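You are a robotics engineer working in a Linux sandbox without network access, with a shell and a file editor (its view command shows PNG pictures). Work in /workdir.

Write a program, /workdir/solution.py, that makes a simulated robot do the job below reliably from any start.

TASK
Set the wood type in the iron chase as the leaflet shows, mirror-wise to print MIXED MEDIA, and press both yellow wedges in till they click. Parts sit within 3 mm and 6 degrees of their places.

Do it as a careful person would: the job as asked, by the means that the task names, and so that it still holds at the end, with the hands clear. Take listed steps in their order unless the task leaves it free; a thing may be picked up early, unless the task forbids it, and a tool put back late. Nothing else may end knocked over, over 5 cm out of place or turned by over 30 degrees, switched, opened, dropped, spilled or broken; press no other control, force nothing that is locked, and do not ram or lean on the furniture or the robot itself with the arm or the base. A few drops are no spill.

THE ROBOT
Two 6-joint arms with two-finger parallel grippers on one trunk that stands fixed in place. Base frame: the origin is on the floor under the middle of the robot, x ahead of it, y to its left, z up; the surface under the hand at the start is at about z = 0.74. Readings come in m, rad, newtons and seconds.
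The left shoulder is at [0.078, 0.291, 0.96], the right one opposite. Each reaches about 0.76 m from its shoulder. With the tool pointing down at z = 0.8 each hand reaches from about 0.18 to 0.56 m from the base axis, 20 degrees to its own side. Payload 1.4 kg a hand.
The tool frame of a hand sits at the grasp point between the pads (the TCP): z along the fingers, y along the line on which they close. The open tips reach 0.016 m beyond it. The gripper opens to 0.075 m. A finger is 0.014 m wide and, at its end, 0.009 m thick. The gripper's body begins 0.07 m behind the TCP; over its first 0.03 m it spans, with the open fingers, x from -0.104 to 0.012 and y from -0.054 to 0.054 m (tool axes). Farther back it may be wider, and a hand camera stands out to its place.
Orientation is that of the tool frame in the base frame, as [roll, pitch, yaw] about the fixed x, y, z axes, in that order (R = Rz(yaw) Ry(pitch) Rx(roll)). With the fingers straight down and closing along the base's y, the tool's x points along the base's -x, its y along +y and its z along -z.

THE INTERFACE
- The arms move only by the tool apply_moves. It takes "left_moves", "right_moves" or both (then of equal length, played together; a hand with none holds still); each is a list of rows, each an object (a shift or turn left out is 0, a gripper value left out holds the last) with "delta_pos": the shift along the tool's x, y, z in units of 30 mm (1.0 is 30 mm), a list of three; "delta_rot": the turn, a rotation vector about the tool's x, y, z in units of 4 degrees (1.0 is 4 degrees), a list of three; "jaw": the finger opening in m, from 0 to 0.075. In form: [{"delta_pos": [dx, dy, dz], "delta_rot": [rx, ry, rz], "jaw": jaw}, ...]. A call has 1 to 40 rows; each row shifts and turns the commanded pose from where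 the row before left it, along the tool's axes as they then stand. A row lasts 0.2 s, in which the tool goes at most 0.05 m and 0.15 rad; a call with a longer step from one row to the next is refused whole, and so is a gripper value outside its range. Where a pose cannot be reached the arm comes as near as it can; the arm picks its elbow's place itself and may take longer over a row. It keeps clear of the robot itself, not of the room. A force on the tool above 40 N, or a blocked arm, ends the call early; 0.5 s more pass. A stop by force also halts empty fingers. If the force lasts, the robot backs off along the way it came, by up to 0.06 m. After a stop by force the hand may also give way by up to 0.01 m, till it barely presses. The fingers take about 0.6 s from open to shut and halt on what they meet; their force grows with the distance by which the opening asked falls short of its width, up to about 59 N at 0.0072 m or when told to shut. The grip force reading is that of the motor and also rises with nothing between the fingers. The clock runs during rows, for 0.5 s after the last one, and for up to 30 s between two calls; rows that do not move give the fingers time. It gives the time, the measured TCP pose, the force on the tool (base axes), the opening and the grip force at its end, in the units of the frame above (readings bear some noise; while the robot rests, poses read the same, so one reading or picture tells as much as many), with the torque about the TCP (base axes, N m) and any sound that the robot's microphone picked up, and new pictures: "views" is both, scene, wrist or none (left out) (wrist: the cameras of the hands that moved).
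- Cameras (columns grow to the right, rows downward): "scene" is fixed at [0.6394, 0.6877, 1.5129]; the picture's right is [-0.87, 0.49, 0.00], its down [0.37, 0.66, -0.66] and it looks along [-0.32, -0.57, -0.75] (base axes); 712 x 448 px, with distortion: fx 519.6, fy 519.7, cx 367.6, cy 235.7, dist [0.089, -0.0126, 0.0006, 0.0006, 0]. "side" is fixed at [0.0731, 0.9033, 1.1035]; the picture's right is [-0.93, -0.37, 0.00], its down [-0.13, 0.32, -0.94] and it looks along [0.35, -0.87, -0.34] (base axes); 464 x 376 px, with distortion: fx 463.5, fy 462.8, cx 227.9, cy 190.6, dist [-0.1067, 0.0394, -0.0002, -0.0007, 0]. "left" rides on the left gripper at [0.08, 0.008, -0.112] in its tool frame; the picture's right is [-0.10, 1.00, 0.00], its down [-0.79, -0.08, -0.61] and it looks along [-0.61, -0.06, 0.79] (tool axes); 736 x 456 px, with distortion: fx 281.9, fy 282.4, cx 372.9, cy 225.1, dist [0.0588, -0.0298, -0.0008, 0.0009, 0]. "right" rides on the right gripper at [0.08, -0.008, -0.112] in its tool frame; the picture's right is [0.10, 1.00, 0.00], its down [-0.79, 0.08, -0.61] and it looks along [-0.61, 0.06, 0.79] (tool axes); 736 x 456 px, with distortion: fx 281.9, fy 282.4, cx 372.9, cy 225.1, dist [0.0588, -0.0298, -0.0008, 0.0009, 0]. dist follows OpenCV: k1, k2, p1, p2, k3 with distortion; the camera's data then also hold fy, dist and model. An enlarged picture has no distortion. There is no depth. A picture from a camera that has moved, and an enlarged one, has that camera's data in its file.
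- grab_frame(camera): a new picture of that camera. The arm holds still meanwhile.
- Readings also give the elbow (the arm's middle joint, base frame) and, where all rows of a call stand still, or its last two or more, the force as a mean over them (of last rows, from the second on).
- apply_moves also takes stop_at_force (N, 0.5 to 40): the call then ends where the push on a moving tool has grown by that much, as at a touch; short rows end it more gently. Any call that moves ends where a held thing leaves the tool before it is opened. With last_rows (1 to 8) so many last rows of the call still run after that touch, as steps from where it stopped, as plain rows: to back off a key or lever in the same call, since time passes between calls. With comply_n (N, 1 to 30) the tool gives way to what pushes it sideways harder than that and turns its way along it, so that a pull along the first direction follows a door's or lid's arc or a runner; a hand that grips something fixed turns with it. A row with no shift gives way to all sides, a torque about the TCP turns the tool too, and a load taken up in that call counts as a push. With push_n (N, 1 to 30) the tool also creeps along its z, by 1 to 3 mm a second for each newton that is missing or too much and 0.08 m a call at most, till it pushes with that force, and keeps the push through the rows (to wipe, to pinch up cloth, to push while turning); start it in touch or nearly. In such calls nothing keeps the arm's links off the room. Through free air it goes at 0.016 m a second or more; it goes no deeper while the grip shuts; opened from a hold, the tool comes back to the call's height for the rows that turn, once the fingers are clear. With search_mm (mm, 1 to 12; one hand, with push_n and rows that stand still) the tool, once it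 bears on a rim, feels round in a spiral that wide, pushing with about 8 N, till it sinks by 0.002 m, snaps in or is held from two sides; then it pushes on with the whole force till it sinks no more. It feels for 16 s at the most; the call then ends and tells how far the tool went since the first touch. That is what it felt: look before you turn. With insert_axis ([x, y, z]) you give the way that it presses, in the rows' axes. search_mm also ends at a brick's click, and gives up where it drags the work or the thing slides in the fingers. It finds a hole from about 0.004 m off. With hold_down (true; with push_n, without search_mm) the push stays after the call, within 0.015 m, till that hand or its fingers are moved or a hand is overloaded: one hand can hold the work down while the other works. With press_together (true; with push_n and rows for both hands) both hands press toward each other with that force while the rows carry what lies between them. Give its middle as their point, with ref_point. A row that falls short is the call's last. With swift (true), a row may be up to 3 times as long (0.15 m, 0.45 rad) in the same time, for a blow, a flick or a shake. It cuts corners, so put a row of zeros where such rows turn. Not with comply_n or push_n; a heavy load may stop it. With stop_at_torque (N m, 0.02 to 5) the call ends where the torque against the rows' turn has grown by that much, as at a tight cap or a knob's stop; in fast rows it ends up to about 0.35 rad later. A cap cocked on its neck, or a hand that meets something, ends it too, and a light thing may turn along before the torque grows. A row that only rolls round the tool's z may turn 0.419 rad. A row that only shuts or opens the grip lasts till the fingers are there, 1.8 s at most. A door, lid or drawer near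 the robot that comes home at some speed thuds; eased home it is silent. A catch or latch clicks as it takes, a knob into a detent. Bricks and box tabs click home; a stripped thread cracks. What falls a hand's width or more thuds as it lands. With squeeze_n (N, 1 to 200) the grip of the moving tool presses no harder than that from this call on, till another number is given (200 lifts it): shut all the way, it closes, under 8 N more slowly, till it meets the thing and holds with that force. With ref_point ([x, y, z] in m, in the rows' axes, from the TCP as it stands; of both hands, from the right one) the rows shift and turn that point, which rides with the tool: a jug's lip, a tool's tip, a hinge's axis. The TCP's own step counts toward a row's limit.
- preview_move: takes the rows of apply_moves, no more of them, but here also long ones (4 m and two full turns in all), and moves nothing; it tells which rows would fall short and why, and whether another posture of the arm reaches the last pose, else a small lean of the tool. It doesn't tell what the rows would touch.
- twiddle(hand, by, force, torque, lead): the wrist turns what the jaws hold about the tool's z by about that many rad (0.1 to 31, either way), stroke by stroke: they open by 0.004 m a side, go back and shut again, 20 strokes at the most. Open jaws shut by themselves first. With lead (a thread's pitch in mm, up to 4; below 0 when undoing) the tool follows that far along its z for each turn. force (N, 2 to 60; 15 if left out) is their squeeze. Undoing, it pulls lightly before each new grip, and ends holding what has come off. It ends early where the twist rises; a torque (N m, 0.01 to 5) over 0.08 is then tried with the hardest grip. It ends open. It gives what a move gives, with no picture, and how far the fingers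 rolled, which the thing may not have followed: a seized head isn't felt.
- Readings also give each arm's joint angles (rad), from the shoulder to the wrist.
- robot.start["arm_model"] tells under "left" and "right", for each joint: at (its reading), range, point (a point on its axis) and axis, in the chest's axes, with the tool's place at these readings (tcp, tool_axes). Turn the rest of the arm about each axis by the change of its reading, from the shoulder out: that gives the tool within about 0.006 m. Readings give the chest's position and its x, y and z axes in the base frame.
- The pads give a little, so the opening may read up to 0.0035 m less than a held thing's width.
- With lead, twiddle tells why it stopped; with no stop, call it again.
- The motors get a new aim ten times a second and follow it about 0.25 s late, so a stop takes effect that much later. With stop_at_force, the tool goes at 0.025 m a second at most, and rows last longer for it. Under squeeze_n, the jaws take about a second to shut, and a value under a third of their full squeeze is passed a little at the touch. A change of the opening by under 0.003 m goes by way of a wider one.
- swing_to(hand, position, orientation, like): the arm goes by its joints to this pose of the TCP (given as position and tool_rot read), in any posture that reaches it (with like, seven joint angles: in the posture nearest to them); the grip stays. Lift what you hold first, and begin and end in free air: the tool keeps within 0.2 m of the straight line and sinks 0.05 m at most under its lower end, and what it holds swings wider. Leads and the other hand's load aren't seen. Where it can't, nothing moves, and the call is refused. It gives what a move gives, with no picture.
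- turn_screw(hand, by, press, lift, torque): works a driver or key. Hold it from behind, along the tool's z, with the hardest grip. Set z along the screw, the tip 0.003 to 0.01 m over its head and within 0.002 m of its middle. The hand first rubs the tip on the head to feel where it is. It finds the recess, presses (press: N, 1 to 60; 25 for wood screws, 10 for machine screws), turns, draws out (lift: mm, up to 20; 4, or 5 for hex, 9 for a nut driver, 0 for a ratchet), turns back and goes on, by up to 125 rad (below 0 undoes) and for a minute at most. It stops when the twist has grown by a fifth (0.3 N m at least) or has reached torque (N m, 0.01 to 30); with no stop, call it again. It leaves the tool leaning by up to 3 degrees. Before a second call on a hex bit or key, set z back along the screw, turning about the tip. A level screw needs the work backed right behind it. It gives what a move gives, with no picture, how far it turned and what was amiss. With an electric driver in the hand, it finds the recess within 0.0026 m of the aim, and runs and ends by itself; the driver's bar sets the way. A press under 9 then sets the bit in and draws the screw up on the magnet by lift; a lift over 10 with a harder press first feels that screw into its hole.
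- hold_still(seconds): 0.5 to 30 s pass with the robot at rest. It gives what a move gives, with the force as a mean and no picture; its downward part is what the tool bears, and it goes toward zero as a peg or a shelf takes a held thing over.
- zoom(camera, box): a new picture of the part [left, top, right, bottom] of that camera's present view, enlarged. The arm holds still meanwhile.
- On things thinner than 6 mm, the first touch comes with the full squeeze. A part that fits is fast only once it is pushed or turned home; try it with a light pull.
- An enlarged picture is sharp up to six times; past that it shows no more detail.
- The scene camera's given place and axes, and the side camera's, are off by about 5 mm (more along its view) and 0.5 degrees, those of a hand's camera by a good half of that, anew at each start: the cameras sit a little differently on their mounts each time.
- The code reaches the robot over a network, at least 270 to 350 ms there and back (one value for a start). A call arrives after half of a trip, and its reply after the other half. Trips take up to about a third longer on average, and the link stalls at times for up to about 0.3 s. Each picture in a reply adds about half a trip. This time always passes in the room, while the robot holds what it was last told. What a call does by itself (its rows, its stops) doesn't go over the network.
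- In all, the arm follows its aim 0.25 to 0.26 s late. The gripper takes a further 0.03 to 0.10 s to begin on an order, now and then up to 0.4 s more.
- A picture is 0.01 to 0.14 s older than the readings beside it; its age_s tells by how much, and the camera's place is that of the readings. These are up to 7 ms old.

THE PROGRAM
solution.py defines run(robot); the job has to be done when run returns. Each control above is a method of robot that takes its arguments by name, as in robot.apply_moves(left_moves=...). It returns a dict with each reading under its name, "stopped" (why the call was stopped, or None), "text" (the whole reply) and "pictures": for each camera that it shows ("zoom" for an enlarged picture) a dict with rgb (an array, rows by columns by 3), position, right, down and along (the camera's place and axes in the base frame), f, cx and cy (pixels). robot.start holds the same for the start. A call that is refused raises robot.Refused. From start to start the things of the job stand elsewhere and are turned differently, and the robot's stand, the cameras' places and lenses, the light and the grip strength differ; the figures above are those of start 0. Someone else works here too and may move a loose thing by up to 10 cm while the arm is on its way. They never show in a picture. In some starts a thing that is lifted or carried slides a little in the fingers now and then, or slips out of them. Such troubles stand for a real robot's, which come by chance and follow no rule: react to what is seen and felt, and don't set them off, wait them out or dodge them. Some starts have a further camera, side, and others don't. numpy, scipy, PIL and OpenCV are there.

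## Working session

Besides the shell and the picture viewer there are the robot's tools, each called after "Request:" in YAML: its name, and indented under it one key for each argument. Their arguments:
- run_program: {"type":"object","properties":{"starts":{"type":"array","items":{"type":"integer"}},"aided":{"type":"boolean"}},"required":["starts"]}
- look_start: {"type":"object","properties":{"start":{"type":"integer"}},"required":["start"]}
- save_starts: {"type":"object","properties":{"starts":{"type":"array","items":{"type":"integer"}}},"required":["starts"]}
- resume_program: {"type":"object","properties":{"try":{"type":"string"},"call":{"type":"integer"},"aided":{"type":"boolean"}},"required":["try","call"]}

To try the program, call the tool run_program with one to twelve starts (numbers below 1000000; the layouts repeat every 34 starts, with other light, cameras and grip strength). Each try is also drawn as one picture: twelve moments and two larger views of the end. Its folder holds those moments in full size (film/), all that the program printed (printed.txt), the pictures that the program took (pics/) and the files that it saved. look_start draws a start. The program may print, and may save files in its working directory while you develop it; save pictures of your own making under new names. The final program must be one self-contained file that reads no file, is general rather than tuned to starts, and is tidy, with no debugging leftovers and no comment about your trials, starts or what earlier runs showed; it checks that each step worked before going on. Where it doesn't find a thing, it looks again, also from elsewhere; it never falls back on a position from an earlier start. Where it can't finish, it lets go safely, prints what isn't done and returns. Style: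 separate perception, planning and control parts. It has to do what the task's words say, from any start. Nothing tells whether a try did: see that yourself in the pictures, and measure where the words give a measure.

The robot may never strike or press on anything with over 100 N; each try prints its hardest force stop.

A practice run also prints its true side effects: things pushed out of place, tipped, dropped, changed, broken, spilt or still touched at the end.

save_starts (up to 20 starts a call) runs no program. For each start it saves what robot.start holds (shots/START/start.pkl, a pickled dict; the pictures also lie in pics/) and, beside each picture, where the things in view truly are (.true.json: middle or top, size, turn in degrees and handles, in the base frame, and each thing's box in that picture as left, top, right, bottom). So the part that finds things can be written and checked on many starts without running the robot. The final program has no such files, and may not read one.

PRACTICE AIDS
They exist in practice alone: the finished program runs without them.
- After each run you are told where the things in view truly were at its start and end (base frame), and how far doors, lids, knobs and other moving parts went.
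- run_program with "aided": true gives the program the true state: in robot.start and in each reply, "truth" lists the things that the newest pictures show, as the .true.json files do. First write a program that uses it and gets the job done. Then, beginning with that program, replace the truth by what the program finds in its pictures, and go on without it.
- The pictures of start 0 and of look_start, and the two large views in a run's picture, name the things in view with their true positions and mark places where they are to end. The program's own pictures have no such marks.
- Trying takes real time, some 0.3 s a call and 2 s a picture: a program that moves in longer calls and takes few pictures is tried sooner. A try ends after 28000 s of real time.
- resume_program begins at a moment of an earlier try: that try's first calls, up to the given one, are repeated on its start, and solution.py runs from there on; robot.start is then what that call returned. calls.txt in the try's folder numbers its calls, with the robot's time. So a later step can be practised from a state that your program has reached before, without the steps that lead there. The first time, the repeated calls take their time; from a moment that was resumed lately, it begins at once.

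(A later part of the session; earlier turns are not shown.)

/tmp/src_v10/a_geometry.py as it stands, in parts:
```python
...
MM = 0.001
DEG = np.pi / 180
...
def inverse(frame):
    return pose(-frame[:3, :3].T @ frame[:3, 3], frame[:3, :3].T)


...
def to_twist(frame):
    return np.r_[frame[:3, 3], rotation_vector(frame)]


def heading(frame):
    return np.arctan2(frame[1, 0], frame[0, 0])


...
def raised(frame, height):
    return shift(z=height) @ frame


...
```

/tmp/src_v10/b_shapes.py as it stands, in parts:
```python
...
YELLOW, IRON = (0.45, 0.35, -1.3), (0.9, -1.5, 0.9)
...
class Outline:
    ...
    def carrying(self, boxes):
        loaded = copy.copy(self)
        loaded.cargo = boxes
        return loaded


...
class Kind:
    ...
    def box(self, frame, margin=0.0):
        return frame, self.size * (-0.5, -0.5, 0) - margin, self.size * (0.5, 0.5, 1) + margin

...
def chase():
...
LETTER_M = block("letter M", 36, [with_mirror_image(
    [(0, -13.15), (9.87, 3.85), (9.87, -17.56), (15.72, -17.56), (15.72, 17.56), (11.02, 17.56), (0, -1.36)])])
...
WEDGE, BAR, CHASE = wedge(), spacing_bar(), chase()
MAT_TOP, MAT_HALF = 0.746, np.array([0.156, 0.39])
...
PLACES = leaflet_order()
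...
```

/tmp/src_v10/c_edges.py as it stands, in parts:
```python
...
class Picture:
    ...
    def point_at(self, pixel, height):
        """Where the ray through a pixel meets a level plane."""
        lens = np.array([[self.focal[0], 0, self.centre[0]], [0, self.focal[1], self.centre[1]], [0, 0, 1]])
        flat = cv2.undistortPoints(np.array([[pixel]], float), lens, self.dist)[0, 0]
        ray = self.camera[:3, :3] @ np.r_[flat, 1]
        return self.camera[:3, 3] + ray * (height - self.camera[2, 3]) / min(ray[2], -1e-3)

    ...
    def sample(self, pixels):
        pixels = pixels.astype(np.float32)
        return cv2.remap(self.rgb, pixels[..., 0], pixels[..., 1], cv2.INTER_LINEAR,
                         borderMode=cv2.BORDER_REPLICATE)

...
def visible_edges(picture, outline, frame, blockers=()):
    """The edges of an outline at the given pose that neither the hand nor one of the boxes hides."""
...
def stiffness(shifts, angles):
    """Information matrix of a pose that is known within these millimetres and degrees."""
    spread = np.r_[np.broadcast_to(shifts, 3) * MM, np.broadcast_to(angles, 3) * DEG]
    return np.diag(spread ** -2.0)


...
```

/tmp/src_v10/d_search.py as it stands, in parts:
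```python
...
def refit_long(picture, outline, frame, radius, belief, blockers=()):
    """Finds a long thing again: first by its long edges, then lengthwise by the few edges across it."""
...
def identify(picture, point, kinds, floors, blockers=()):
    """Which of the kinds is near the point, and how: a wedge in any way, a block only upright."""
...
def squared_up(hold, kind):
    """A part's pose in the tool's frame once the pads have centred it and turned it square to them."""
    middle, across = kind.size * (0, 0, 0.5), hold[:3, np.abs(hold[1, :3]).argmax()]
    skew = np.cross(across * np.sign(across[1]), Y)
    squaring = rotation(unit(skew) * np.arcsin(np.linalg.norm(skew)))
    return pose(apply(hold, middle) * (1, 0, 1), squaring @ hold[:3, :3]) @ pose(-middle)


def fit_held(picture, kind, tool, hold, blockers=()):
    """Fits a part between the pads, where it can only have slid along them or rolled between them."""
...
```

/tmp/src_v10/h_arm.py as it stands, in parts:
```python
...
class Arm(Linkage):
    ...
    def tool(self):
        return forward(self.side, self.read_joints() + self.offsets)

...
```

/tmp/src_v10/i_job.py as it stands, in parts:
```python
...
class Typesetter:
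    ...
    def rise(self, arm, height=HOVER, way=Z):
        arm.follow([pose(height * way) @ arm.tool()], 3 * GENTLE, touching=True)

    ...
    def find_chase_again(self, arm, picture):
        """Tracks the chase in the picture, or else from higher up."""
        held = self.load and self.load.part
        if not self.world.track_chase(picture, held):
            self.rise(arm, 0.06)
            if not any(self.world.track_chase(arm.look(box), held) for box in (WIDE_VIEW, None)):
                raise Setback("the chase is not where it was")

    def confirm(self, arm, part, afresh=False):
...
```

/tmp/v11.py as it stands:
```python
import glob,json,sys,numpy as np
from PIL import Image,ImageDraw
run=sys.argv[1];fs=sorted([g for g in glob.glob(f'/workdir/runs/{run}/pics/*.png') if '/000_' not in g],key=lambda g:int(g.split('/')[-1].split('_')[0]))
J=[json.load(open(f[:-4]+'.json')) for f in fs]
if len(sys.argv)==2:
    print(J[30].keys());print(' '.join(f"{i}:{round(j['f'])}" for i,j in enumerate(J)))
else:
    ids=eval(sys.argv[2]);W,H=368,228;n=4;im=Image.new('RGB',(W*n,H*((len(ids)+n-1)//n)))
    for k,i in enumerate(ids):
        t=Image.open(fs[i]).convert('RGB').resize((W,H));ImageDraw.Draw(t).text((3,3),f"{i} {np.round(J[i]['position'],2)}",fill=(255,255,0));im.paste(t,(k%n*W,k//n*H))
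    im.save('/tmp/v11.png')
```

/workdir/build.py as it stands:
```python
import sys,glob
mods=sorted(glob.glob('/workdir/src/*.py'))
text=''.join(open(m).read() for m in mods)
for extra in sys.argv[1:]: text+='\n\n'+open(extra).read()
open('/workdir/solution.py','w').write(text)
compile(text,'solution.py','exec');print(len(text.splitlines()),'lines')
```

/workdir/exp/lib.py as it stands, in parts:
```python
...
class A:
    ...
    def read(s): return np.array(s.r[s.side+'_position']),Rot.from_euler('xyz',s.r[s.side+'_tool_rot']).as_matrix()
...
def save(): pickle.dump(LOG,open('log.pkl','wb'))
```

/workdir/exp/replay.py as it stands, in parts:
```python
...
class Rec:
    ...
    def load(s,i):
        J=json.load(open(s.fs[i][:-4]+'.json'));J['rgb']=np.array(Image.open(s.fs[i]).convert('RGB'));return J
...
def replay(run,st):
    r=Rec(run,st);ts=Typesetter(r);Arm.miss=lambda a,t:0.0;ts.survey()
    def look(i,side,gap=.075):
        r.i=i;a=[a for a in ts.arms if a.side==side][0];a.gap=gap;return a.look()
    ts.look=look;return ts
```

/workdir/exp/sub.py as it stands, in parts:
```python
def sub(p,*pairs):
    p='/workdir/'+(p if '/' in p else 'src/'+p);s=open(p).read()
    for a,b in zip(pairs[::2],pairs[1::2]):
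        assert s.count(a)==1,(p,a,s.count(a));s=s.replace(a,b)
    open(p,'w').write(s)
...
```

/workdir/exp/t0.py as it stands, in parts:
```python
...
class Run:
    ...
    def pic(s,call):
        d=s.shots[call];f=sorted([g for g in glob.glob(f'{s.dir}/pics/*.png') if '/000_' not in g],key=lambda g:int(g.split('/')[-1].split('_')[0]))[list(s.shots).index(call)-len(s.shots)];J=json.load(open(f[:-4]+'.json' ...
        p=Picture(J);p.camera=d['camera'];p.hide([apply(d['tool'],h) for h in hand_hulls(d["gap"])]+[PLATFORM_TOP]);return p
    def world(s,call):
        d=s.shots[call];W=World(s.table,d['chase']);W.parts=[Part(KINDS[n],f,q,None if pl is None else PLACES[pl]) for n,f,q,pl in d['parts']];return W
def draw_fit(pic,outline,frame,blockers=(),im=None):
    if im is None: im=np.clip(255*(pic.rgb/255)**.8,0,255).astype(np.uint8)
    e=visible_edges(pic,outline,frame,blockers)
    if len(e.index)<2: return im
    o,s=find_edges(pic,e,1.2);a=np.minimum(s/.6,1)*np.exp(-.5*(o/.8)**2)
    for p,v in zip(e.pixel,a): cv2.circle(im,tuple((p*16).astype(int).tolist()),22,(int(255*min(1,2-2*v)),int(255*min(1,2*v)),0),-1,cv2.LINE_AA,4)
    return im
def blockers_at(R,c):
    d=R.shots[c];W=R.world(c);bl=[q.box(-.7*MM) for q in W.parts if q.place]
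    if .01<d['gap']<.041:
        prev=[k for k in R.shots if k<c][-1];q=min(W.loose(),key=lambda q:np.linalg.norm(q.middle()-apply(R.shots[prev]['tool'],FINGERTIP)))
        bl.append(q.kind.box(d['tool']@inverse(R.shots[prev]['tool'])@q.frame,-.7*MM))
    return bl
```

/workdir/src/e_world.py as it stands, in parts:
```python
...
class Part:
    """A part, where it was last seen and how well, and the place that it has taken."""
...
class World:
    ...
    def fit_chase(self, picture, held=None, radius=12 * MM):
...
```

```bash
cd /workdir; export OMP_NUM_THREADS=1 OPENBLAS_NUM_THREADS=1; grep -n "IRON\|^BRIGHT\|BROWN\b.*=" src/b_shapes.py | head; cat > /tmp/v17.py <<'E'
exec(open('/workdir/exp/replay.py').read())
ts=replay('047_start1431',1431);W=ts.world;print(W.chase[:3,3]*1e3,heading(W.chase)/DEG)
W.parts=[Part(pl.kind,W.chase@pl.frame,1,pl) for pl in PLACES[:8]]
ims=[]
for i,gap in ((82,.039),(83,.039),(90,.039),(91,.039)):
    p=ts.look(i,'left',gap);c=W.chase
    into=inverse(c);outline = CHASE.outline.carrying([part.kind.box(into @ part.frame, 0.5 * MM) for part in W.parts])
    f=refit_long(p, outline, c, 12*MM, stiffness(5, 1.2), []);print(i,'chase %.2f %.2f'%(f.score,f.share),to_twist(inverse(c)@f.frame)*U)
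    ims.append(draw_fit(p,outline,f.frame))
    e=visible_edges(p,outline,f.frame)
    ins=p.sample((e.pixel-3*e.across)[None])[0];out=p.sample((e.pixel+3*e.across)[None])[0]
    for k in range(0,len(ins),14): print('   ',e.pixel[k].round(),ins[k].round(),out[k].round(),e.colour[k],e.trust[k])
h=min(i.shape[0] for i in ims);w=min(i.shape[1] for i in ims);ims=[i[:h,:w] for i in ims]
Image.fromarray(np.vstack([np.hstack(ims[:2]),np.hstack(ims[2:])])).save('/tmp/v17.png')
E
python3 /tmp/v17.py
```

```text
8:WOOD, BROWN, RED, BLUE = (1.0, 0, -0.5), (1.3, -1.3, 0), (1, -0.5, 0), (-0.3, 0, 1)
9:YELLOW, IRON = (0.45, 0.35, -1.3), (0.9, -1.5, 0.9)
151:    outline.add_prism(rectangle(186, 18), 0, 13, colour=BROWN, crease_colour=BRIGHT, radius=0.5, step=3)
157:    for (width, depth), facing, colour, trust in ((220, 131.1), 1, IRON, 0.6), ((188.85, 100.2), -1, BRIGHT, 0.3):
[296.2   0.2 744.2] 75.53317138157335
82 chase 0.49 0.45 [-2.7 -0.9  0.5  0.2  0.4  0.2]
    [12. 93.] [90. 85. 85.] [71. 83. 66.] [ 0.9 -1.5  0.9] 0.6
    [ 98. 266.] [67. 63. 63.] [49. 59. 46.] [ 0.9 -1.5  0.9] 0.6
    [156. 383.] [70. 65. 66.] [81. 54. 35.] [ 0.9 -1.5  0.9] 0.6
    [449. 430.] [93. 87. 86.] [75. 91. 79.] [ 0.9 -1.5  0.9] 0.6
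    [447. 221.] [96. 90. 89.] [72. 84. 67.] [ 0.9 -1.5  0.9] 0.6
    [445.  50.] [104.  98.  97.] [64. 76. 60.] [ 0.9 -1.5  0.9] 0.6
    [417. 378.] [75. 66. 64.] [15. 13. 12.] [0.5 0.3 0.2] 1.0
    [411. 273.] [40. 36. 34.] [37. 32. 31.] [0.5 0.3 0.2] 1.0
    [418. 277.] [39. 34. 33.] [38. 34. 32.] [ 1.  -0.5  0. ] 1.0
    [421. 334.] [82. 56. 30.] [90. 63. 34.] [ 1.  -0.5  0. ] 1.0
    [427. 381.] [167.  53.  46.] [83. 76. 74.] [ 1.  -0.5  0. ] 1.0
    [444. 273.] [54. 40. 28.] [165. 121.  72.] [ 1.  -0.5  0. ] 1.0
83 chase 0.43 0.71 [-2.  -1.3  0.6  0.2  0.4  0.1]
    [155.  58.] [91. 85. 86.] [67. 78. 62.] [ 0.9 -1.5  0.9] 0.6
    [199. 164.] [71. 67. 67.] [50. 61. 47.] [ 0.9 -1.5  0.9] 0.6
    [230. 242.] [68. 63. 63.] [84. 56. 35.] [ 0.9 -1.5  0.9] 0.6
    [255. 302.] [75. 70. 69.] [89. 61. 38.] [ 0.9 -1.5  0.9] 0.6
    [379. 325.] [94. 88. 86.] [78. 85. 69.] [ 0.9 -1.5  0.9] 0.6
    [416. 299.] [96. 90. 89.] [74. 85. 71.] [ 0.9 -1.5  0.9] 0.6
    [413. 244.] [39. 24. 12.] [134.  99.  63.] [ 0.9 -1.5  0.9] 0.6
    [410. 174.] [158.  63.  58.] [69. 80. 64.] [ 0.9 -1.5  0.9] 0.6
    [405.  82.] [103.  98.  96.] [69. 80. 64.] [ 0.9 -1.5  0.9] 0.6
    [370. 313.] [94. 88. 85.] [8. 7. 7.] [0.5 0.3 0.2] 1.0
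    [394. 252.] [27. 23. 22.] [26. 22. 22.] [0.5 0.3 0.2] 1.0
    [388. 183.] [116.  82.  51.] [112.  82.  51.] [0.5 0.3 0.2] 1.0
    [380.  93.] [81. 75. 73.] [101.  82.  74.] [0.5 0.3 0.2] 1.0
    [392. 183.] [128.  79.  46.] [115.  85.  53.] [ 1.  -0.5  0. ] 1.0
    [395. 220.] [39. 35. 33.] [38. 34. 32.] [ 1.  -0.5  0. ] 1.0
    [407. 244.] [109.  81.  53.] [34. 31. 29.] [ 1.  -0.5  0. ] 1.0
    [410. 212.] [39. 35. 33.] [43. 38. 37.] [ 1.  -0.5  0. ] 1.0
    [408. 174.] [181.  54.  47.] [73. 76. 66.] [ 1.  -0.5  0. ] 1.0
90 chase 0.40 0.60 [-4.3 -0.7  1.1  0.6  0.6  0.1]
    [165.   5.] [84. 78. 77.] [36. 35. 31.] [0.5 0.3 0.2] 1.0
    [ 50. 211.] [64. 60. 60.] [50. 59. 46.] [ 0.9 -1.5  0.9] 0.6
    [139. 318.] [76. 70. 70.] [111.  77.  49.] [ 0.9 -1.5  0.9] 0.6
    [194. 383.] [87. 82. 82.] [131.  94.  63.] [ 0.9 -1.5  0.9] 0.6
    [351. 406.] [116. 109. 109.] [106. 113.  93.] [ 0.9 -1.5  0.9] 0.6
    [435. 385.] [110. 104. 103.] [107. 124. 101.] [ 0.9 -1.5  0.9] 0.6
    [438. 334.] [90. 67. 48.] [83. 62. 46.] [ 0.9 -1.5  0.9] 0.6
    [441. 260.] [98. 65. 32.] [103.  71.  36.] [ 0.9 -1.5  0.9] 0.6
    [446. 141.] [101.  96.  94.] [69. 82. 65.] [ 0.9 -1.5  0.9] 0.6
    [376. 388.] [116. 111. 107.] [20. 18. 17.] [0.5 0.3 0.2] 1.0
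    [408. 291.] [81. 51. 25.] [80. 50. 25.] [0.5 0.3 0.2] 1.0
    [403. 190.] [65. 59. 56.] [16. 13. 13.] [0.5 0.3 0.2] 1.0
    [412. 244.] [99. 68. 36.] [98. 68. 36.] [ 1.  -0.5  0. ] 1.0
    [414. 290.] [92. 59. 28.] [94. 60. 29.] [ 1.  -0.5  0. ] 1.0
    [433. 312.] [27. 24. 22.] [71. 52. 38.] [ 1.  -0.5  0. ] 1.0
    [437. 273.] [93. 60. 28.] [91. 59. 27.] [ 1.  -0.5  0. ] 1.0
    [439. 223.] [173.  48.  41.] [73. 70. 65.] [ 1.  -0.5  0. ] 1.0
91 chase 0.73 0.32 [-1.5 -1.4  0.   0.3  0.3  0.4]
    [525.  81.] [96. 91. 89.] [36. 35. 33.] [0.5 0.3 0.2] 1.0
    [241. 114.] [71. 66. 66.] [33. 32. 29.] [0.5 0.3 0.2] 1.0
    [ 20. 253.] [64. 60. 60.] [69. 82. 66.] [ 0.9 -1.5  0.9] 0.6
    [133. 358.] [84. 79. 78.] [137.  99.  68.] [ 0.9 -1.5  0.9] 0.6
    [196. 417.] [94. 88. 88.] [143. 102.  72.] [ 0.9 -1.5  0.9] 0.6
    [500. 268.] [61. 56. 54.] [46. 54. 41.] [ 0.9 -1.5  0.9] 0.6
    [384. 450.] [126. 119. 118.] [20. 18. 17.] [0.5 0.3 0.2] 1.0
    [447. 388.] [136.  51.  45.] [82. 73. 71.] [ 1.  -0.5  0. ] 1.0
```

View /tmp/v17.png

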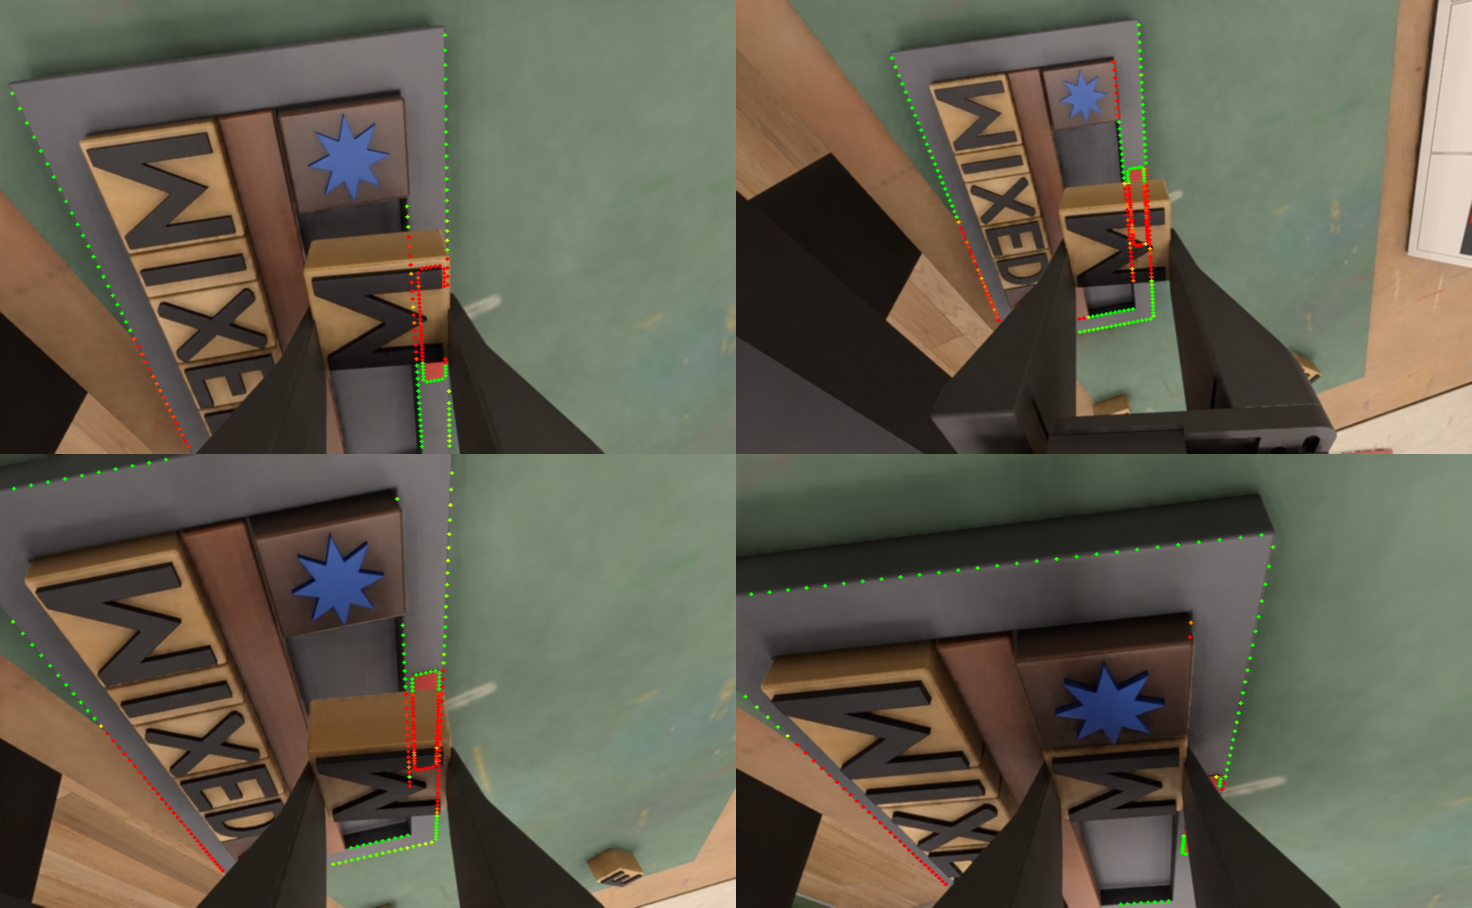

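```bash
cd /workdir; export OMP_NUM_THREADS=1 OPENBLAS_NUM_THREADS=1; ls -d runs/*/shots.pkl | sed 's/runs.//;s/.shots.pkl//' | tr '\n' ' '; cat > /tmp/v18.py <<'E'
exec(open('/workdir/exp/t0.py').read())
base=CHASE.outline.colour.copy();iron=np.isclose(base,IRON).all(1)
V=[IRON,(0.6,-1.5,1.2),(0.45,-1.5,1.3),(0.3,-1.5,1.4)]
for name in sys.argv[1:]:
    R=Run(name);out=[]
    for c in list(R.shots)[14::3]:
        d=R.shots[c]
        if d['chase'] is None: continue
        try: p=R.pic(c);W=R.world(c)
        except Exception as e: continue
        if visible_edges(p,CHASE.outline,W.chase).share<.25: continue
        try: bl=blockers_at(R,c)
        except Exception: continue
        row=[]
        for v in V:
            CHASE.outline.colour[iron]=v
            f=refit_long(p,CHASE.outline,W.chase,12*MM,stiffness(5,1.2),bl);row.append(f)
        out.append([f.score for f in row]+[np.linalg.norm(f.frame[:3,3]-row[0].frame[:3,3])*1e3 for f in row[1:]])
    out=np.array(out);np.set_printoptions(precision=2)
    print(name,len(out),'mean',out[:,:4].mean(0),'p10',np.percentile(out[:,:4],10,axis=0),'moved med',np.median(out[:,4:],0),'max',out[:,4:].max(0),flush=True)
E
```

```text
012_start0 013_start0 013_start3 013_start9 014_start0 014_start3 014_start9 015_start9 016_start9 017_start0 017_start10 017_start16 017_start17 017_start18 017_start4 017_start5 018_start10 018_start16 018_start17 018_start18 019_start1 019_start10 019_start16 019_start17 019_start19 019_start6 020_start2 020_start7 020_start8 025_start11 025_start12 025_start13 025_start2 025_start7 025_start8 026_start13 026_start15 026_start37 026_start38 026_start39 026_start43 026_start48 026_start52 027_start34 027_start35 027_start36 027_start40 027_start41 027_start42 027_start44 027_start45 028_start41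 029_start42 030_start41 031_start41 032_start46 032_start47 032_start49 032_start50 032_start51 032_start53 034_start21 035_start21 036_start54 036_start56 036_start57 036_start87 037_start57 037_start91 040_start58 040_start61 040_start62 041_start25 041_start26 041_start27 043_start29 043_start63 
```

```bash
cd /workdir; export OMP_NUM_THREADS=1 OPENBLAS_NUM_THREADS=1; timeout 560 python3 /tmp/v18.py 026_start37 026_start38 026_start39 026_start43 026_start48 026_start52 027_start34 027_start35 027_start36 027_start40 027_start44 027_start45 032_start46 032_start47 032_start49 032_start50 032_start51 032_start53 036_start54 036_start56 040_start58 040_start61 040_start62 043_start29
```

```text
026_start37 22 mean [0.81 0.84 0.86 0.88] p10 [0.7  0.76 0.81 0.82] moved med [0.02 0.04 0.07] max [0.37 0.66 0.97]
026_start38 24 mean [0.84 0.85 0.85 0.87] p10 [0.79 0.79 0.8  0.82] moved med [0.02 0.05 0.08] max [0.46 0.72 0.84]
026_start39 28 mean [0.86 0.86 0.86 0.88] p10 [0.78 0.79 0.8  0.8 ] moved med [0.01 0.02 0.03] max [0.14 0.18 0.22]
026_start43 24 mean [0.87 0.88 0.89 0.9 ] p10 [0.78 0.79 0.79 0.8 ] moved med [0.02 0.01 0.02] max [0.05 0.06 0.07]
026_start48 24 mean [0.81 0.83 0.84 0.86] p10 [0.73 0.76 0.77 0.78] moved med [0.02 0.02 0.04] max [0.21 0.24 0.32]
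026_start52 30 mean [0.86 0.87 0.87 0.88] p10 [0.78 0.78 0.79 0.79] moved med [0.01 0.03 0.05] max [0.08 0.12 0.18]
027_start34 28 mean [0.85 0.86 0.86 0.87] p10 [0.75 0.75 0.76 0.78] moved med [0.01 0.03 0.06] max [0.08 0.09 0.16]
027_start35 33 mean [0.86 0.87 0.87 0.89] p10 [0.78 0.78 0.79 0.8 ] moved med [0.01 0.02 0.04] max [0.46 0.63 0.7 ]
027_start36 33 mean [0.88 0.88 0.89 0.9 ] p10 [0.8  0.81 0.81 0.81] moved med [0.02 0.01 0.02] max [0.09 1.01 1.02]
027_start40 34 mean [0.87 0.88 0.88 0.89] p10 [0.82 0.83 0.83 0.84] moved med [0.01 0.02 0.03] max [0.08 0.13 0.18]
027_start44 25 mean [0.84 0.85 0.85 0.86] p10 [0.8  0.8  0.79 0.79] moved med [0.01 0.02 0.04] max [0.15 0.16 0.17]
027_start45 34 mean [0.87 0.88 0.88 0.89] p10 [0.79 0.79 0.79 0.8 ] moved med [0.01 0.02 0.04] max [0.09 0.11 0.13]
032_start46 25 mean [0.87 0.87 0.88 0.89] p10 [0.79 0.79 0.79 0.8 ] moved med [0.01 0.02 0.04] max [0.07 0.1  0.21]
032_start47 24 mean [0.86 0.87 0.87 0.88] p10 [0.8  0.8  0.8  0.81] moved med [0.01 0.02 0.04] max [0.06 0.09 0.1 ]
032_start49 25 mean [0.86 0.86 0.86 0.88] p10 [0.79 0.79 0.8  0.8 ] moved med [0.02 0.02 0.03] max [0.36 0.29 0.27]
032_start50 26 mean [0.85 0.86 0.87 0.88] p10 [0.78 0.78 0.79 0.79] moved med [0.01 0.01 0.02] max [0.07 0.08 0.21]
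032_start51 23 mean [0.85 0.86 0.86 0.87] p10 [0.8  0.82 0.83 0.83] moved med [0.01 0.02 0.04] max [0.33 0.35 0.29]
032_start53 30 mean [0.85 0.85 0.86 0.87] p10 [0.76 0.77 0.77 0.78] moved med [0.01 0.02 0.04] max [0.1  0.13 0.18]
036_start54 28 mean [0.86 0.87 0.87 0.88] p10 [0.8  0.81 0.81 0.81] moved med [0.01 0.02 0.04] max [0.51 0.57 0.52]
036_start56 23 mean [0.87 0.88 0.88 0.9 ] p10 [0.81 0.82 0.82 0.85] moved med [0.02 0.02 0.03] max [0.07 0.13 0.25]
040_start58 24 mean [0.85 0.86 0.87 0.88] p10 [0.76 0.76 0.77 0.78] moved med [0.01 0.02 0.05] max [0.1 0.1 0.1]
040_start61 30 mean [0.86 0.86 0.87 0.88] p10 [0.79 0.79 0.81 0.82] moved med [0.01 0.01 0.03] max [0.15 0.12 0.15]
040_start62 32 mean [0.87 0.87 0.87 0.88] p10 [0.81 0.81 0.8  0.8 ] moved med [0.02 0.02 0.03] max [0.7  0.83 0.88]
043_start29 26 mean [0.86 0.86 0.87 0.88] p10 [0.8  0.81 0.81 0.82] moved med [0.01 0.02 0.04] max [0.34 0.52 0.66]
```

```bash
cd /workdir; export OMP_NUM_THREADS=1 OPENBLAS_NUM_THREADS=1; cp -r src /tmp/src_v11; python3 - <<'E'
exec(open('/workdir/exp/sub.py').read())
sub('src/b_shapes.py','(0.9, -1.5, 0.9)','(0.3, -1.5, 1.4)')
sub('src/i_job.py','''            self.rise(arm, 0.06)
            if not any(''','''            self.rise(arm, 0.06)
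            if held:
                held.frame = arm.tool() @ self.load.hold
            if not any(''')
E
python3 build.py; cat > /tmp/v17.py <<'E'
exec(open('/workdir/exp/replay.py').read())
ts=replay('047_start1431',1431);W=ts.world;print(W.chase[:3,3]*1e3,heading(W.chase)/DEG)
arm=ts.arms[0]
p=ts.look(80,'left',.05);k,f=identify(p,p.point_at((390,275),MAT_TOP+.02),[LETTER_M],[MAT_TOP]);print(f.score)
hold=inverse(raised(arm.tool(),-.016))@f.frame
p=ts.look(81,'left',.039);hold=squared_up(hold,LETTER_M);f=fit_held(p,LETTER_M,arm.tool(),hold);print(f.score);hold=inverse(arm.tool())@f.frame
held=Part(LETTER_M,f.frame)
W.parts=[Part(pl.kind,W.chase@pl.frame,1,pl) for pl in PLACES[:8]]+[held]
for i,gap in ((82,.039),(83,.039),(84,.039)):
    p=ts.look(i,'left',gap);c=W.chase;held.frame=arm.tool()@hold
    f=W.fit_chase(p,held);print(i,'chase %.2f %.2f'%(f.score,f.share),to_twist(inverse(c)@f.frame)*U)
E
python3 /tmp/v17.py; sed -n 1,20p src/b_shapes.py
```

```text
2395 lines
[297.8   1.6 743.8] 75.793980980102
0.9039957370992866
0.9143044064108793
82 chase 0.92 0.25 [-2.6 -0.8  0.6  0.2  0.4  0.1]
83 chase 0.83 0.37 [-1.9 -1.3  0.7  0.2  0.4  0.1]
84 chase 0.84 0.36 [-1.7 -1.2  0.9  0.1  0.4  0.1]


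# ======================================================================================
# The things of the job
# ======================================================================================

ANY, BRIGHT, DARK = (0, 0, 0), (0.5, 0.3, 0.2), (-0.7, -0.3, 0)
WOOD, BROWN, RED, BLUE = (1.0, 0, -0.5), (1.3, -1.3, 0), (1, -0.5, 0), (-0.3, 0, 1)
YELLOW, IRON = (0.45, 0.35, -1.3), (0.3, -1.5, 1.4)
BODY_HEIGHT, RELIEF, STENCIL_CELL, STENCIL_SIZE = 21, 2, 0.25, 192


class Outline:
    """Points along the edges of a solid, each with the normals of its two faces.

    colour is the way the colour falls from the solid to what lies behind it, crease_colour the way
    it falls from the first face to the second.  An edge with relief belongs to a raised figure.
    cargo lists boxes that ride on the solid and may hide its edges, and stencil maps a raised
    letter, which may hide them too.
    """
```

```bash
cd /workdir; export OMP_NUM_THREADS=1 OPENBLAS_NUM_THREADS=1; python3 build.py; python3 exp/dry.py 13 | tail -3; cp solution.py /tmp/solution_v12.py
```

```text
2395 lines
The type is set and both wedges have clicked.
13 rows 2792 calls 283 pics 157 cpu 26
```

Request:
run_program:
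  starts: [2145,2355,2425,2460,2530,2565]

```text
start 2145: the program ran to its end; ended at 827 s after 403 calls; force stops 0; side effects: none; picture: runs/049_start2145/film.png
truly, at the start (base frame, m): iron chase middle [0.291, -0.005, 0.754], turned 74.0 degrees; letter m block middle [0.332, 0.255, 0.758], turned 169.0 degrees; letter i block middle [0.42, 0.009, 0.758], turned 6.0 degrees; letter x block middle [0.516, 0.137, 0.758], turned -115.0 degrees; letter e block middle [0.301, -0.171, 0.758], turned 142.0 degrees; letter d block middle [0.394, 0.371, 0.758], turned 119.0 degrees; red diamond block middle [0.499, -0.132, 0.758], turned 49.0 degrees; blue star block middle [0.232, -0.315, 0.758], turned -48.0 degrees; letter m block middle [0.22, 0.253, 0.757], turned 108.0 degrees; letter e block middle [0.449, -0.298, 0.758], turned -145.0 degrees; letter d block middle [0.279, 0.327, 0.758], turned -42.0 degrees; letter i block middle [0.237, -0.241, 0.758], turned -95.0 degrees; letter a block middle [0.421, 0.124, 0.758], turned -98.0 degrees; spacing bar middle [0.468, 0.004, 0.752], turned -89.0 degrees; yellow wedge middle [0.508, 0.191, 0.756], turned 76.0 degrees; yellow wedge middle [0.336, -0.342, 0.756], turned 22.0 degrees
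truly, at the end (base frame, m): iron chase middle [0.291, -0.004, 0.754], turned 74.0 degrees; letter m block middle [0.283, 0.077, 0.763], turned 74.0 degrees; letter i block middle [0.276, 0.051, 0.763], turned -106.0 degrees; letter x block middle [0.27, 0.029, 0.763], turned -106.0 degrees; letter e block middle [0.262, 0.002, 0.763], turned 74.0 degrees; letter d block middle [0.255, -0.023, 0.763], turned 74.0 degrees; red diamond block middle [0.246, -0.053, 0.763], turned 74.0 degrees; blue star block middle [0.341, 0.063, 0.763], turned 74.0 degrees; letter m block middle [0.332, 0.03, 0.763], turned 74.0 degrees; letter e block middle [0.323, 0.001, 0.763], turned 74.0 degrees; letter d block middle [0.316, -0.024, 0.763], turned 74.0 degrees; letter i block middle [0.31, -0.046, 0.763], turned -106.0 degrees; letter a block middle [0.303, -0.07, 0.763], turned 74.0 degrees; spacing bar middle [0.291, -0.005, 0.757], turned -107.0 degrees; yellow wedge middle [0.295, -0.095, 0.762], turned 74.0 degrees; yellow wedge middle [0.239, -0.079, 0.762], turned 74.0 degrees
Setback: the letter M is not where it was.
The type is set and both wedges have clicked.

start 2355: the program ran to its end; ended at 862 s after 425 calls; force stops 0; side effects: none; picture: runs/049_start2355/film.png
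truly, at the start (base frame, m): iron chase middle [0.332, -0.05, 0.754], turned -90.0 degrees; letter m block middle [0.212, 0.201, 0.755], turned 93.0 degrees; letter i block middle [0.393, -0.251, 0.758], turned 22.0 degrees; letter x block middle [0.35, 0.18, 0.758], turned -33.0 degrees; letter e block middle [0.222, -0.269, 0.756], turned 33.0 degrees; letter d block middle [0.299, 0.254, 0.758], turned 4.0 degrees; red diamond block middle [0.499, -0.356, 0.758], turned -27.0 degrees; blue star block middle [0.29, -0.453, 0.756], turned -43.0 degrees; letter m block middle [0.234, 0.101, 0.758], turned -178.0 degrees; letter e block middle [0.236, -0.349, 0.758], turned -52.0 degrees; letter d block middle [0.27, 0.171, 0.758], turned -105.0 degrees; letter i block middle [0.209, -0.188, 0.752], turned -67.0 degrees; letter a block middle [0.506, 0.12, 0.758], turned -122.0 degrees; spacing bar middle [0.467, -0.013, 0.752], turned -83.0 degrees; yellow wedge middle [0.504, 0.238, 0.756], turned -167.0 degrees; yellow wedge middle [0.487, -0.251, 0.756], turned 97.0 degrees
truly, at the end (base frame, m): iron chase middle [0.333, -0.051, 0.754], turned -90.0 degrees; letter m block middle [0.303, -0.095, 0.763], turned -90.0 degrees; letter i block middle [0.362, -0.1, 0.763], turned 90.0 degrees; letter x block middle [0.362, -0.076, 0.763], turned -90.0 degrees; letter e block middle [0.303, -0.065, 0.763], turned -90.0 degrees; letter d block middle [0.362, -0.022, 0.763], turned -90.0 degrees; red diamond block middle [0.362, 0.009, 0.763], turned 90.0 degrees; blue star block middle [0.303, -0.129, 0.763], turned 90.0 degrees; letter m block middle [0.362, -0.126, 0.763], turned -90.0 degrees; letter e block middle [0.362, -0.049, 0.763], turned -90.0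 degrees; letter d block middle [0.303, -0.038, 0.763], turned -90.0 degrees; letter i block middle [0.303, -0.016, 0.763], turned -90.0 degrees; letter a block middle [0.303, 0.009, 0.763], turned -90.0 degrees; spacing bar middle [0.333, -0.051, 0.757], turned -90.0 degrees; yellow wedge middle [0.303, 0.035, 0.762], turned 90.0 degrees; yellow wedge middle [0.362, 0.035, 0.762], turned -90.0 degrees
The type is set and both wedges have clicked.

start 2425: the program ran to its end; ended at 827 s after 375 calls; force stops 0; side effects: none; picture: runs/049_start2425/film.png
truly, at the start (base frame, m): iron chase middle [0.382, 0.1, 0.754], turned -90.0 degrees; letter m block middle [0.416, 0.495, 0.757], turned -11.0 degrees; letter i block middle [0.422, -0.146, 0.758], turned 87.0 degrees; letter x block middle [0.286, 0.407, 0.758], turned 27.0 degrees; letter e block middle [0.564, -0.042, 0.758], turned 143.0 degrees; letter d block middle [0.269, 0.301, 0.755], turned -170.0 degrees; red diamond block middle [0.512, -0.17, 0.758], turned 118.0 degrees; blue star block middle [0.566, -0.234, 0.758], turned -146.0 degrees; letter m block middle [0.341, 0.261, 0.758], turned -10.0 degrees; letter e block middle [0.261, 0.067, 0.752], turned 3.0 degrees; letter d block middle [0.268, 0.174, 0.755], turned 45.0 degrees; letter i block middle [0.263, -0.064, 0.752], turned 16.0 degrees; letter a block middle [0.575, 0.242, 0.758], turned 83.0 degrees; spacing bar middle [0.527, 0.1, 0.752], turned -88.0 degrees; yellow wedge middle [0.406, 0.329, 0.756], turned 47.0 degrees; yellow wedge middle [0.353, -0.294, 0.756], turned 29.0 degrees
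truly, at the end (base frame, m): iron chase middle [0.382, 0.1, 0.754], turned -90.0 degrees; letter m block middle [0.353, 0.055, 0.763], turned -90.0 degrees; letter i block middle [0.353, 0.134, 0.763], turned 90.0 degrees; letter x block middle [0.412, 0.074, 0.763], turned -90.0 degrees; letter e block middle [0.353, 0.085, 0.763], turned -90.0 degrees; letter d block middle [0.412, 0.128, 0.763], turned -90.0 degrees; red diamond block middle [0.412, 0.159, 0.763], turned -90.0 degrees; blue star block middle [0.353, 0.021, 0.763], turned -90.0 degrees; letter m block middle [0.412, 0.024, 0.763], turned -90.0 degrees; letter e block middle [0.412, 0.101, 0.763], turned -90.0 degrees; letter d block middle [0.353, 0.112, 0.763], turned -90.0 degrees; letter i block middle [0.412, 0.05, 0.763], turned -90.0 degrees; letter a block middle [0.353, 0.159, 0.763], turned -90.0 degrees; spacing bar middle [0.383, 0.099, 0.757], turned 90.0 degrees; yellow wedge middle [0.412, 0.185, 0.762], turned 90.0 degrees; yellow wedge middle [0.353, 0.185, 0.762], turned 91.0 degrees
The type is set and both wedges have clicked.

start 2460: the program ran to its end; ended at 925 s after 409 calls; force stops 0; side effects: none; picture: runs/049_start2460/film.png
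truly, at the start (base frame, m): iron chase middle [0.382, 0.05, 0.754], turned -90.0 degrees; letter m block middle [0.562, 0.232, 0.758], turned -7.0 degrees; letter i block middle [0.273, -0.11, 0.756], turned -134.0 degrees; letter x block middle [0.538, 0.285, 0.758], turned 98.0 degrees; letter e block middle [0.347, -0.141, 0.758], turned -96.0 degrees; letter d block middle [0.454, 0.195, 0.758], turned -99.0 degrees; red diamond block middle [0.253, -0.171, 0.752], turned -178.0 degrees; blue star block middle [0.425, -0.355, 0.755], turned -39.0 degrees; letter m block middle [0.404, 0.277, 0.758], turned -160.0 degrees; letter e block middle [0.527, -0.301, 0.758], turned 57.0 degrees; letter d block middle [0.277, 0.119, 0.757], turned -122.0 degrees; letter i block middle [0.348, -0.322, 0.758], turned -149.0 degrees; letter a block middle [0.545, 0.111, 0.758], turned 33.0 degrees; spacing bar middle [0.483, 0.058, 0.752], turned 94.0 degrees; yellow wedge middle [0.548, -0.087, 0.756], turned 142.0 degrees; yellow wedge middle [0.366, -0.101, 0.756], turned -96.0 degrees
truly, at the end (base frame, m): iron chase middle [0.382, 0.049, 0.754], turned -90.0 degrees; letter m block middle [0.412, -0.026, 0.763], turned -90.0 degrees; letter i block middle [0.353, 0.084, 0.763], turned 90.0 degrees; letter x block middle [0.412, 0.024, 0.763], turned 90.0 degrees; letter e block middle [0.412, 0.051, 0.763], turned -90.0 degrees; letter d block middle [0.412, 0.078, 0.763], turned -90.0 degrees; red diamond block middle [0.412, 0.109, 0.763], turned 90.0 degrees; blue star block middle [0.353, -0.029, 0.763], turned 90.0 degrees; letter m block middle [0.353, 0.005, 0.763], turned -90.0 degrees; letter e block middle [0.353, 0.035, 0.763], turned -90.0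 degrees; letter d block middle [0.353, 0.062, 0.763], turned -90.0 degrees; letter i block middle [0.412, 0.0, 0.763], turned -90.0 degrees; letter a block middle [0.353, 0.109, 0.763], turned -90.0 degrees; spacing bar middle [0.383, 0.05, 0.757], turned 90.0 degrees; yellow wedge middle [0.353, 0.135, 0.762], turned -89.0 degrees; yellow wedge middle [0.412, 0.135, 0.762], turned -90.0 degrees
The type is set and both wedges have clicked.

start 2530: the program ran to its end; ended at 781 s after 354 calls; force stops 0; side effects: none; picture: runs/049_start2530/film.png
truly, at the start (base frame, m): iron chase middle [0.354, 0.005, 0.754], turned -180.0 degrees; letter m block middle [0.517, 0.21, 0.758], turned 75.0 degrees; letter i block middle [0.55, -0.364, 0.758], turned 62.0 degrees; letter x block middle [0.332, 0.308, 0.758], turned -51.0 degrees; letter e block middle [0.57, -0.131, 0.758], turned 142.0 degrees; letter d block middle [0.382, 0.15, 0.758], turned 139.0 degrees; red diamond block middle [0.347, -0.23, 0.758], turned 166.0 degrees; blue star block middle [0.467, -0.208, 0.758], turned -90.0 degrees; letter m block middle [0.253, 0.25, 0.752], turned 93.0 degrees; letter e block middle [0.266, -0.162, 0.755], turned -83.0 degrees; letter d block middle [0.583, -0.07, 0.758], turned 18.0 degrees; letter i block middle [0.381, -0.173, 0.758], turned -149.0 degrees; letter a block middle [0.527, 0.286, 0.758], turned -133.0 degrees; spacing bar middle [0.527, 0.0, 0.752], turned -88.0 degrees; yellow wedge middle [0.43, 0.384, 0.756], turned -176.0 degrees; yellow wedge middle [0.455, -0.157, 0.756], turned -38.0 degrees
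truly, at the end (base frame, m): iron chase middle [0.353, 0.005, 0.754], turned -180.0 degrees; letter m block middle [0.309, 0.034, 0.763], turned -180.0 degrees; letter i block middle [0.388, 0.034, 0.763], turned 0.0 degrees; letter x block middle [0.328, -0.025, 0.763], turned 0.0 degrees; letter e block middle [0.339, 0.034, 0.763], turned -180.0 degrees; letter d block middle [0.382, -0.025, 0.763], turned -180.0 degrees; red diamond block middle [0.413, -0.025, 0.763], turned -180.0 degrees; blue star block middle [0.275, 0.034, 0.763], turned 0.0 degrees; letter m block middle [0.278, -0.025, 0.763], turned -180.0 degrees; letter e block middle [0.355, -0.025, 0.763], turned -180.0 degrees; letter d block middle [0.366, 0.034, 0.763], turned -180.0 degrees; letter i block middle [0.304, -0.025, 0.763], turned -180.0 degrees; letter a block middle [0.413, 0.034, 0.763], turned 180.0 degrees; spacing bar middle [0.353, 0.005, 0.757], turned 0.0 degrees; yellow wedge middle [0.439, 0.034, 0.762], turned 180.0 degrees; yellow wedge middle [0.439, -0.025, 0.762], turned 0.0 degrees
The type is set and both wedges have clicked.

start 2565: the program ran to its end; ended at 1039 s after 464 calls; force stops 0; side effects: none; picture: runs/049_start2565/film.png
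truly, at the start (base frame, m): iron chase middle [0.403, -0.076, 0.754], turned -89.0 degrees; letter m block middle [0.566, 0.23, 0.758], turned 180.0 degrees; letter i block middle [0.478, -0.393, 0.758], turned 174.0 degrees; letter x block middle [0.492, 0.293, 0.758], turned 70.0 degrees; letter e block middle [0.508, -0.167, 0.758], turned -123.0 degrees; letter d block middle [0.465, 0.163, 0.758], turned -87.0 degrees; red diamond block middle [0.622, -0.377, 0.758], turned 82.0 degrees; blue star block middle [0.555, -0.41, 0.758], turned -87.0 degrees; letter m block middle [0.365, 0.318, 0.758], turned 163.0 degrees; letter e block middle [0.555, -0.325, 0.758], turned -88.0 degrees; letter d block middle [0.306, 0.168, 0.757], turned -35.0 degrees; letter i block middle [0.31, -0.267, 0.756], turned -84.0 degrees; letter a block middle [0.359, 0.254, 0.758], turned -31.0 degrees; spacing bar middle [0.524, -0.029, 0.752], turned 105.0 degrees; yellow wedge middle [0.393, 0.165, 0.756], turned -155.0 degrees; yellow wedge middle [0.423, -0.439, 0.756], turned -12.0 degrees
truly, at the end (base frame, m): iron chase middle [0.404, -0.077, 0.754], turned -89.0 degrees; letter m block middle [0.376, -0.122, 0.763], turned -89.0 degrees; letter i block middle [0.374, -0.042, 0.763], turned -89.0 degrees; letter x block middle [0.434, -0.102, 0.763], turned -89.0 degrees; letter e block middle [0.433, -0.074, 0.763], turned -89.0 degrees; letter d block middle [0.433, -0.048, 0.763], turned -89.0 degrees; red diamond block middle [0.432, -0.017, 0.763], turned 91.0 degrees; blue star block middle [0.376, -0.155, 0.763], turned 91.0 degrees; letter m block middle [0.435, -0.152, 0.763], turned -89.0 degrees; letter e block middle [0.375, -0.091, 0.763], turned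 -89.0 degrees; letter d block middle [0.374, -0.065, 0.763], turned -89.0 degrees; letter i block middle [0.434, -0.125, 0.763], turned 91.0 degrees; letter a block middle [0.373, -0.017, 0.763], turned -89.0 degrees; spacing bar middle [0.404, -0.077, 0.757], turned 91.0 degrees; yellow wedge middle [0.432, 0.01, 0.762], turned 91.0 degrees; yellow wedge middle [0.373, 0.008, 0.762], turned 91.0 degrees
Setback: the letter E does not sit right.
The type is set and both wedges have clicked.
```

```bash
cd /workdir; python3 /tmp/v11.py 049_start2565 | tail -1 | tr ' ' '\n' | grep -v ':460' | tr '\n' ' '; ls runs/049_start2565/pics/*.png | wc -l; python3 - <<'E'
import glob,json,numpy as np
fs=sorted([g for g in glob.glob('/workdir/runs/049_start2565/pics/*.png') if '/000_' not in g],key=lambda g:int(g.split('/')[-1].split('_')[0]))
print(' '.join(f"{i}:{np.round(np.array(json.load(open(f[:-4]+'.json'))['position'])*100).astype(int).tolist()}".replace(' ','') for i,f in enumerate(fs) if 35<i<135))
E
```

```text
0:282 1:532 2:541 3:282 4:532 5:541 6:282 7:532 8:541 9:282 10:532 11:541 12:352 13:352 74:352 75:352 76:352 77:352 78:352 79:352 80:352 81:352 82:352 142:352 143:352 151:352 152:352 160
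36:[45,-20,93] 37:[46,-21,89] 38:[46,-21,93] 39:[44,18,88] 40:[44,18,85] 41:[44,18,88] 42:[43,3,89] 43:[44,1,85] 44:[45,1,90] 45:[48,-25,92] 46:[48,-25,89] 47:[48,-26,92] 48:[45,-17,92] 49:[46,-18,88] 50:[46,-18,92] 51:[43,4,91] 52:[43,4,87] 53:[43,4,90] 54:[43,5,89] 55:[44,4,86] 56:[44,4,90] 57:[47,27,90] 58:[47,28,88] 59:[47,28,91] 60:[43,8,91] 61:[44,6,87] 62:[44,6,91] 63:[49,-36,86] 64:[50,-36,84] 65:[50,-36,86] 66:[44,-11,86] 67:[44,-11,87] 68:[42,-27,92] 69:[42,-27,90] 70:[42,-27,92] 71:[45,-11,92] 72:[46,-12,88] 73:[46,-12,92] 74:[49,10,87] 75:[49,11,84] 76:[49,11,87] 77:[39,8,89] 78:[39,7,83] 79:[39,7,87] 80:[39,-16,94] 81:[39,-16,92] 82:[39,-16,94] 83:[46,-42,90] 84:[45,-42,87] 85:[46,-42,90] 86:[39,-25,90] 87:[39,-25,90] 88:[51,-18,92] 89:[51,-18,90] 90:[51,-18,92] 91:[42,-23,93] 92:[40,-24,89] 93:[40,-23,94] 94:[46,24,90] 95:[46,24,88] 96:[46,24,90] 97:[23,9,90] 98:[24,9,90] 99:[25,7,91] 100:[25,7,89] 101:[26,7,91] 102:[41,-22,91] 103:[40,-24,87] 104:[40,-24,91] 105:[45,-34,90] 106:[45,-34,87] 107:[46,-34,90] 108:[39,-22,90] 109:[39,-22,90] 110:[51,-30,93] 111:[51,-30,90] 112:[51,-30,93] 113:[42,-16,93] 114:[40,-18,89] 115:[40,-18,94] 116:[20,24,89] 117:[20,23,86] 118:[20,23,89] 119:[39,4,92] 120:[38,3,88] 121:[37,3,92] 122:[41,-39,93] 123:[41,-39,90] 124:[41,-39,93] 125:[42,-12,94] 126:[40,-13,90] 127:[40,-13,93] 128:[29,30,92] 129:[28,31,89] 130:[28,31,92] 131:[40,8,93] 132:[38,7,89] 133:[37,7,93] 134:[32,-13,100]
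```

```bash
cd /workdir; python3 /tmp/v11.py 049_start2565 "range(48,60)"
```

```text
(no output)
```

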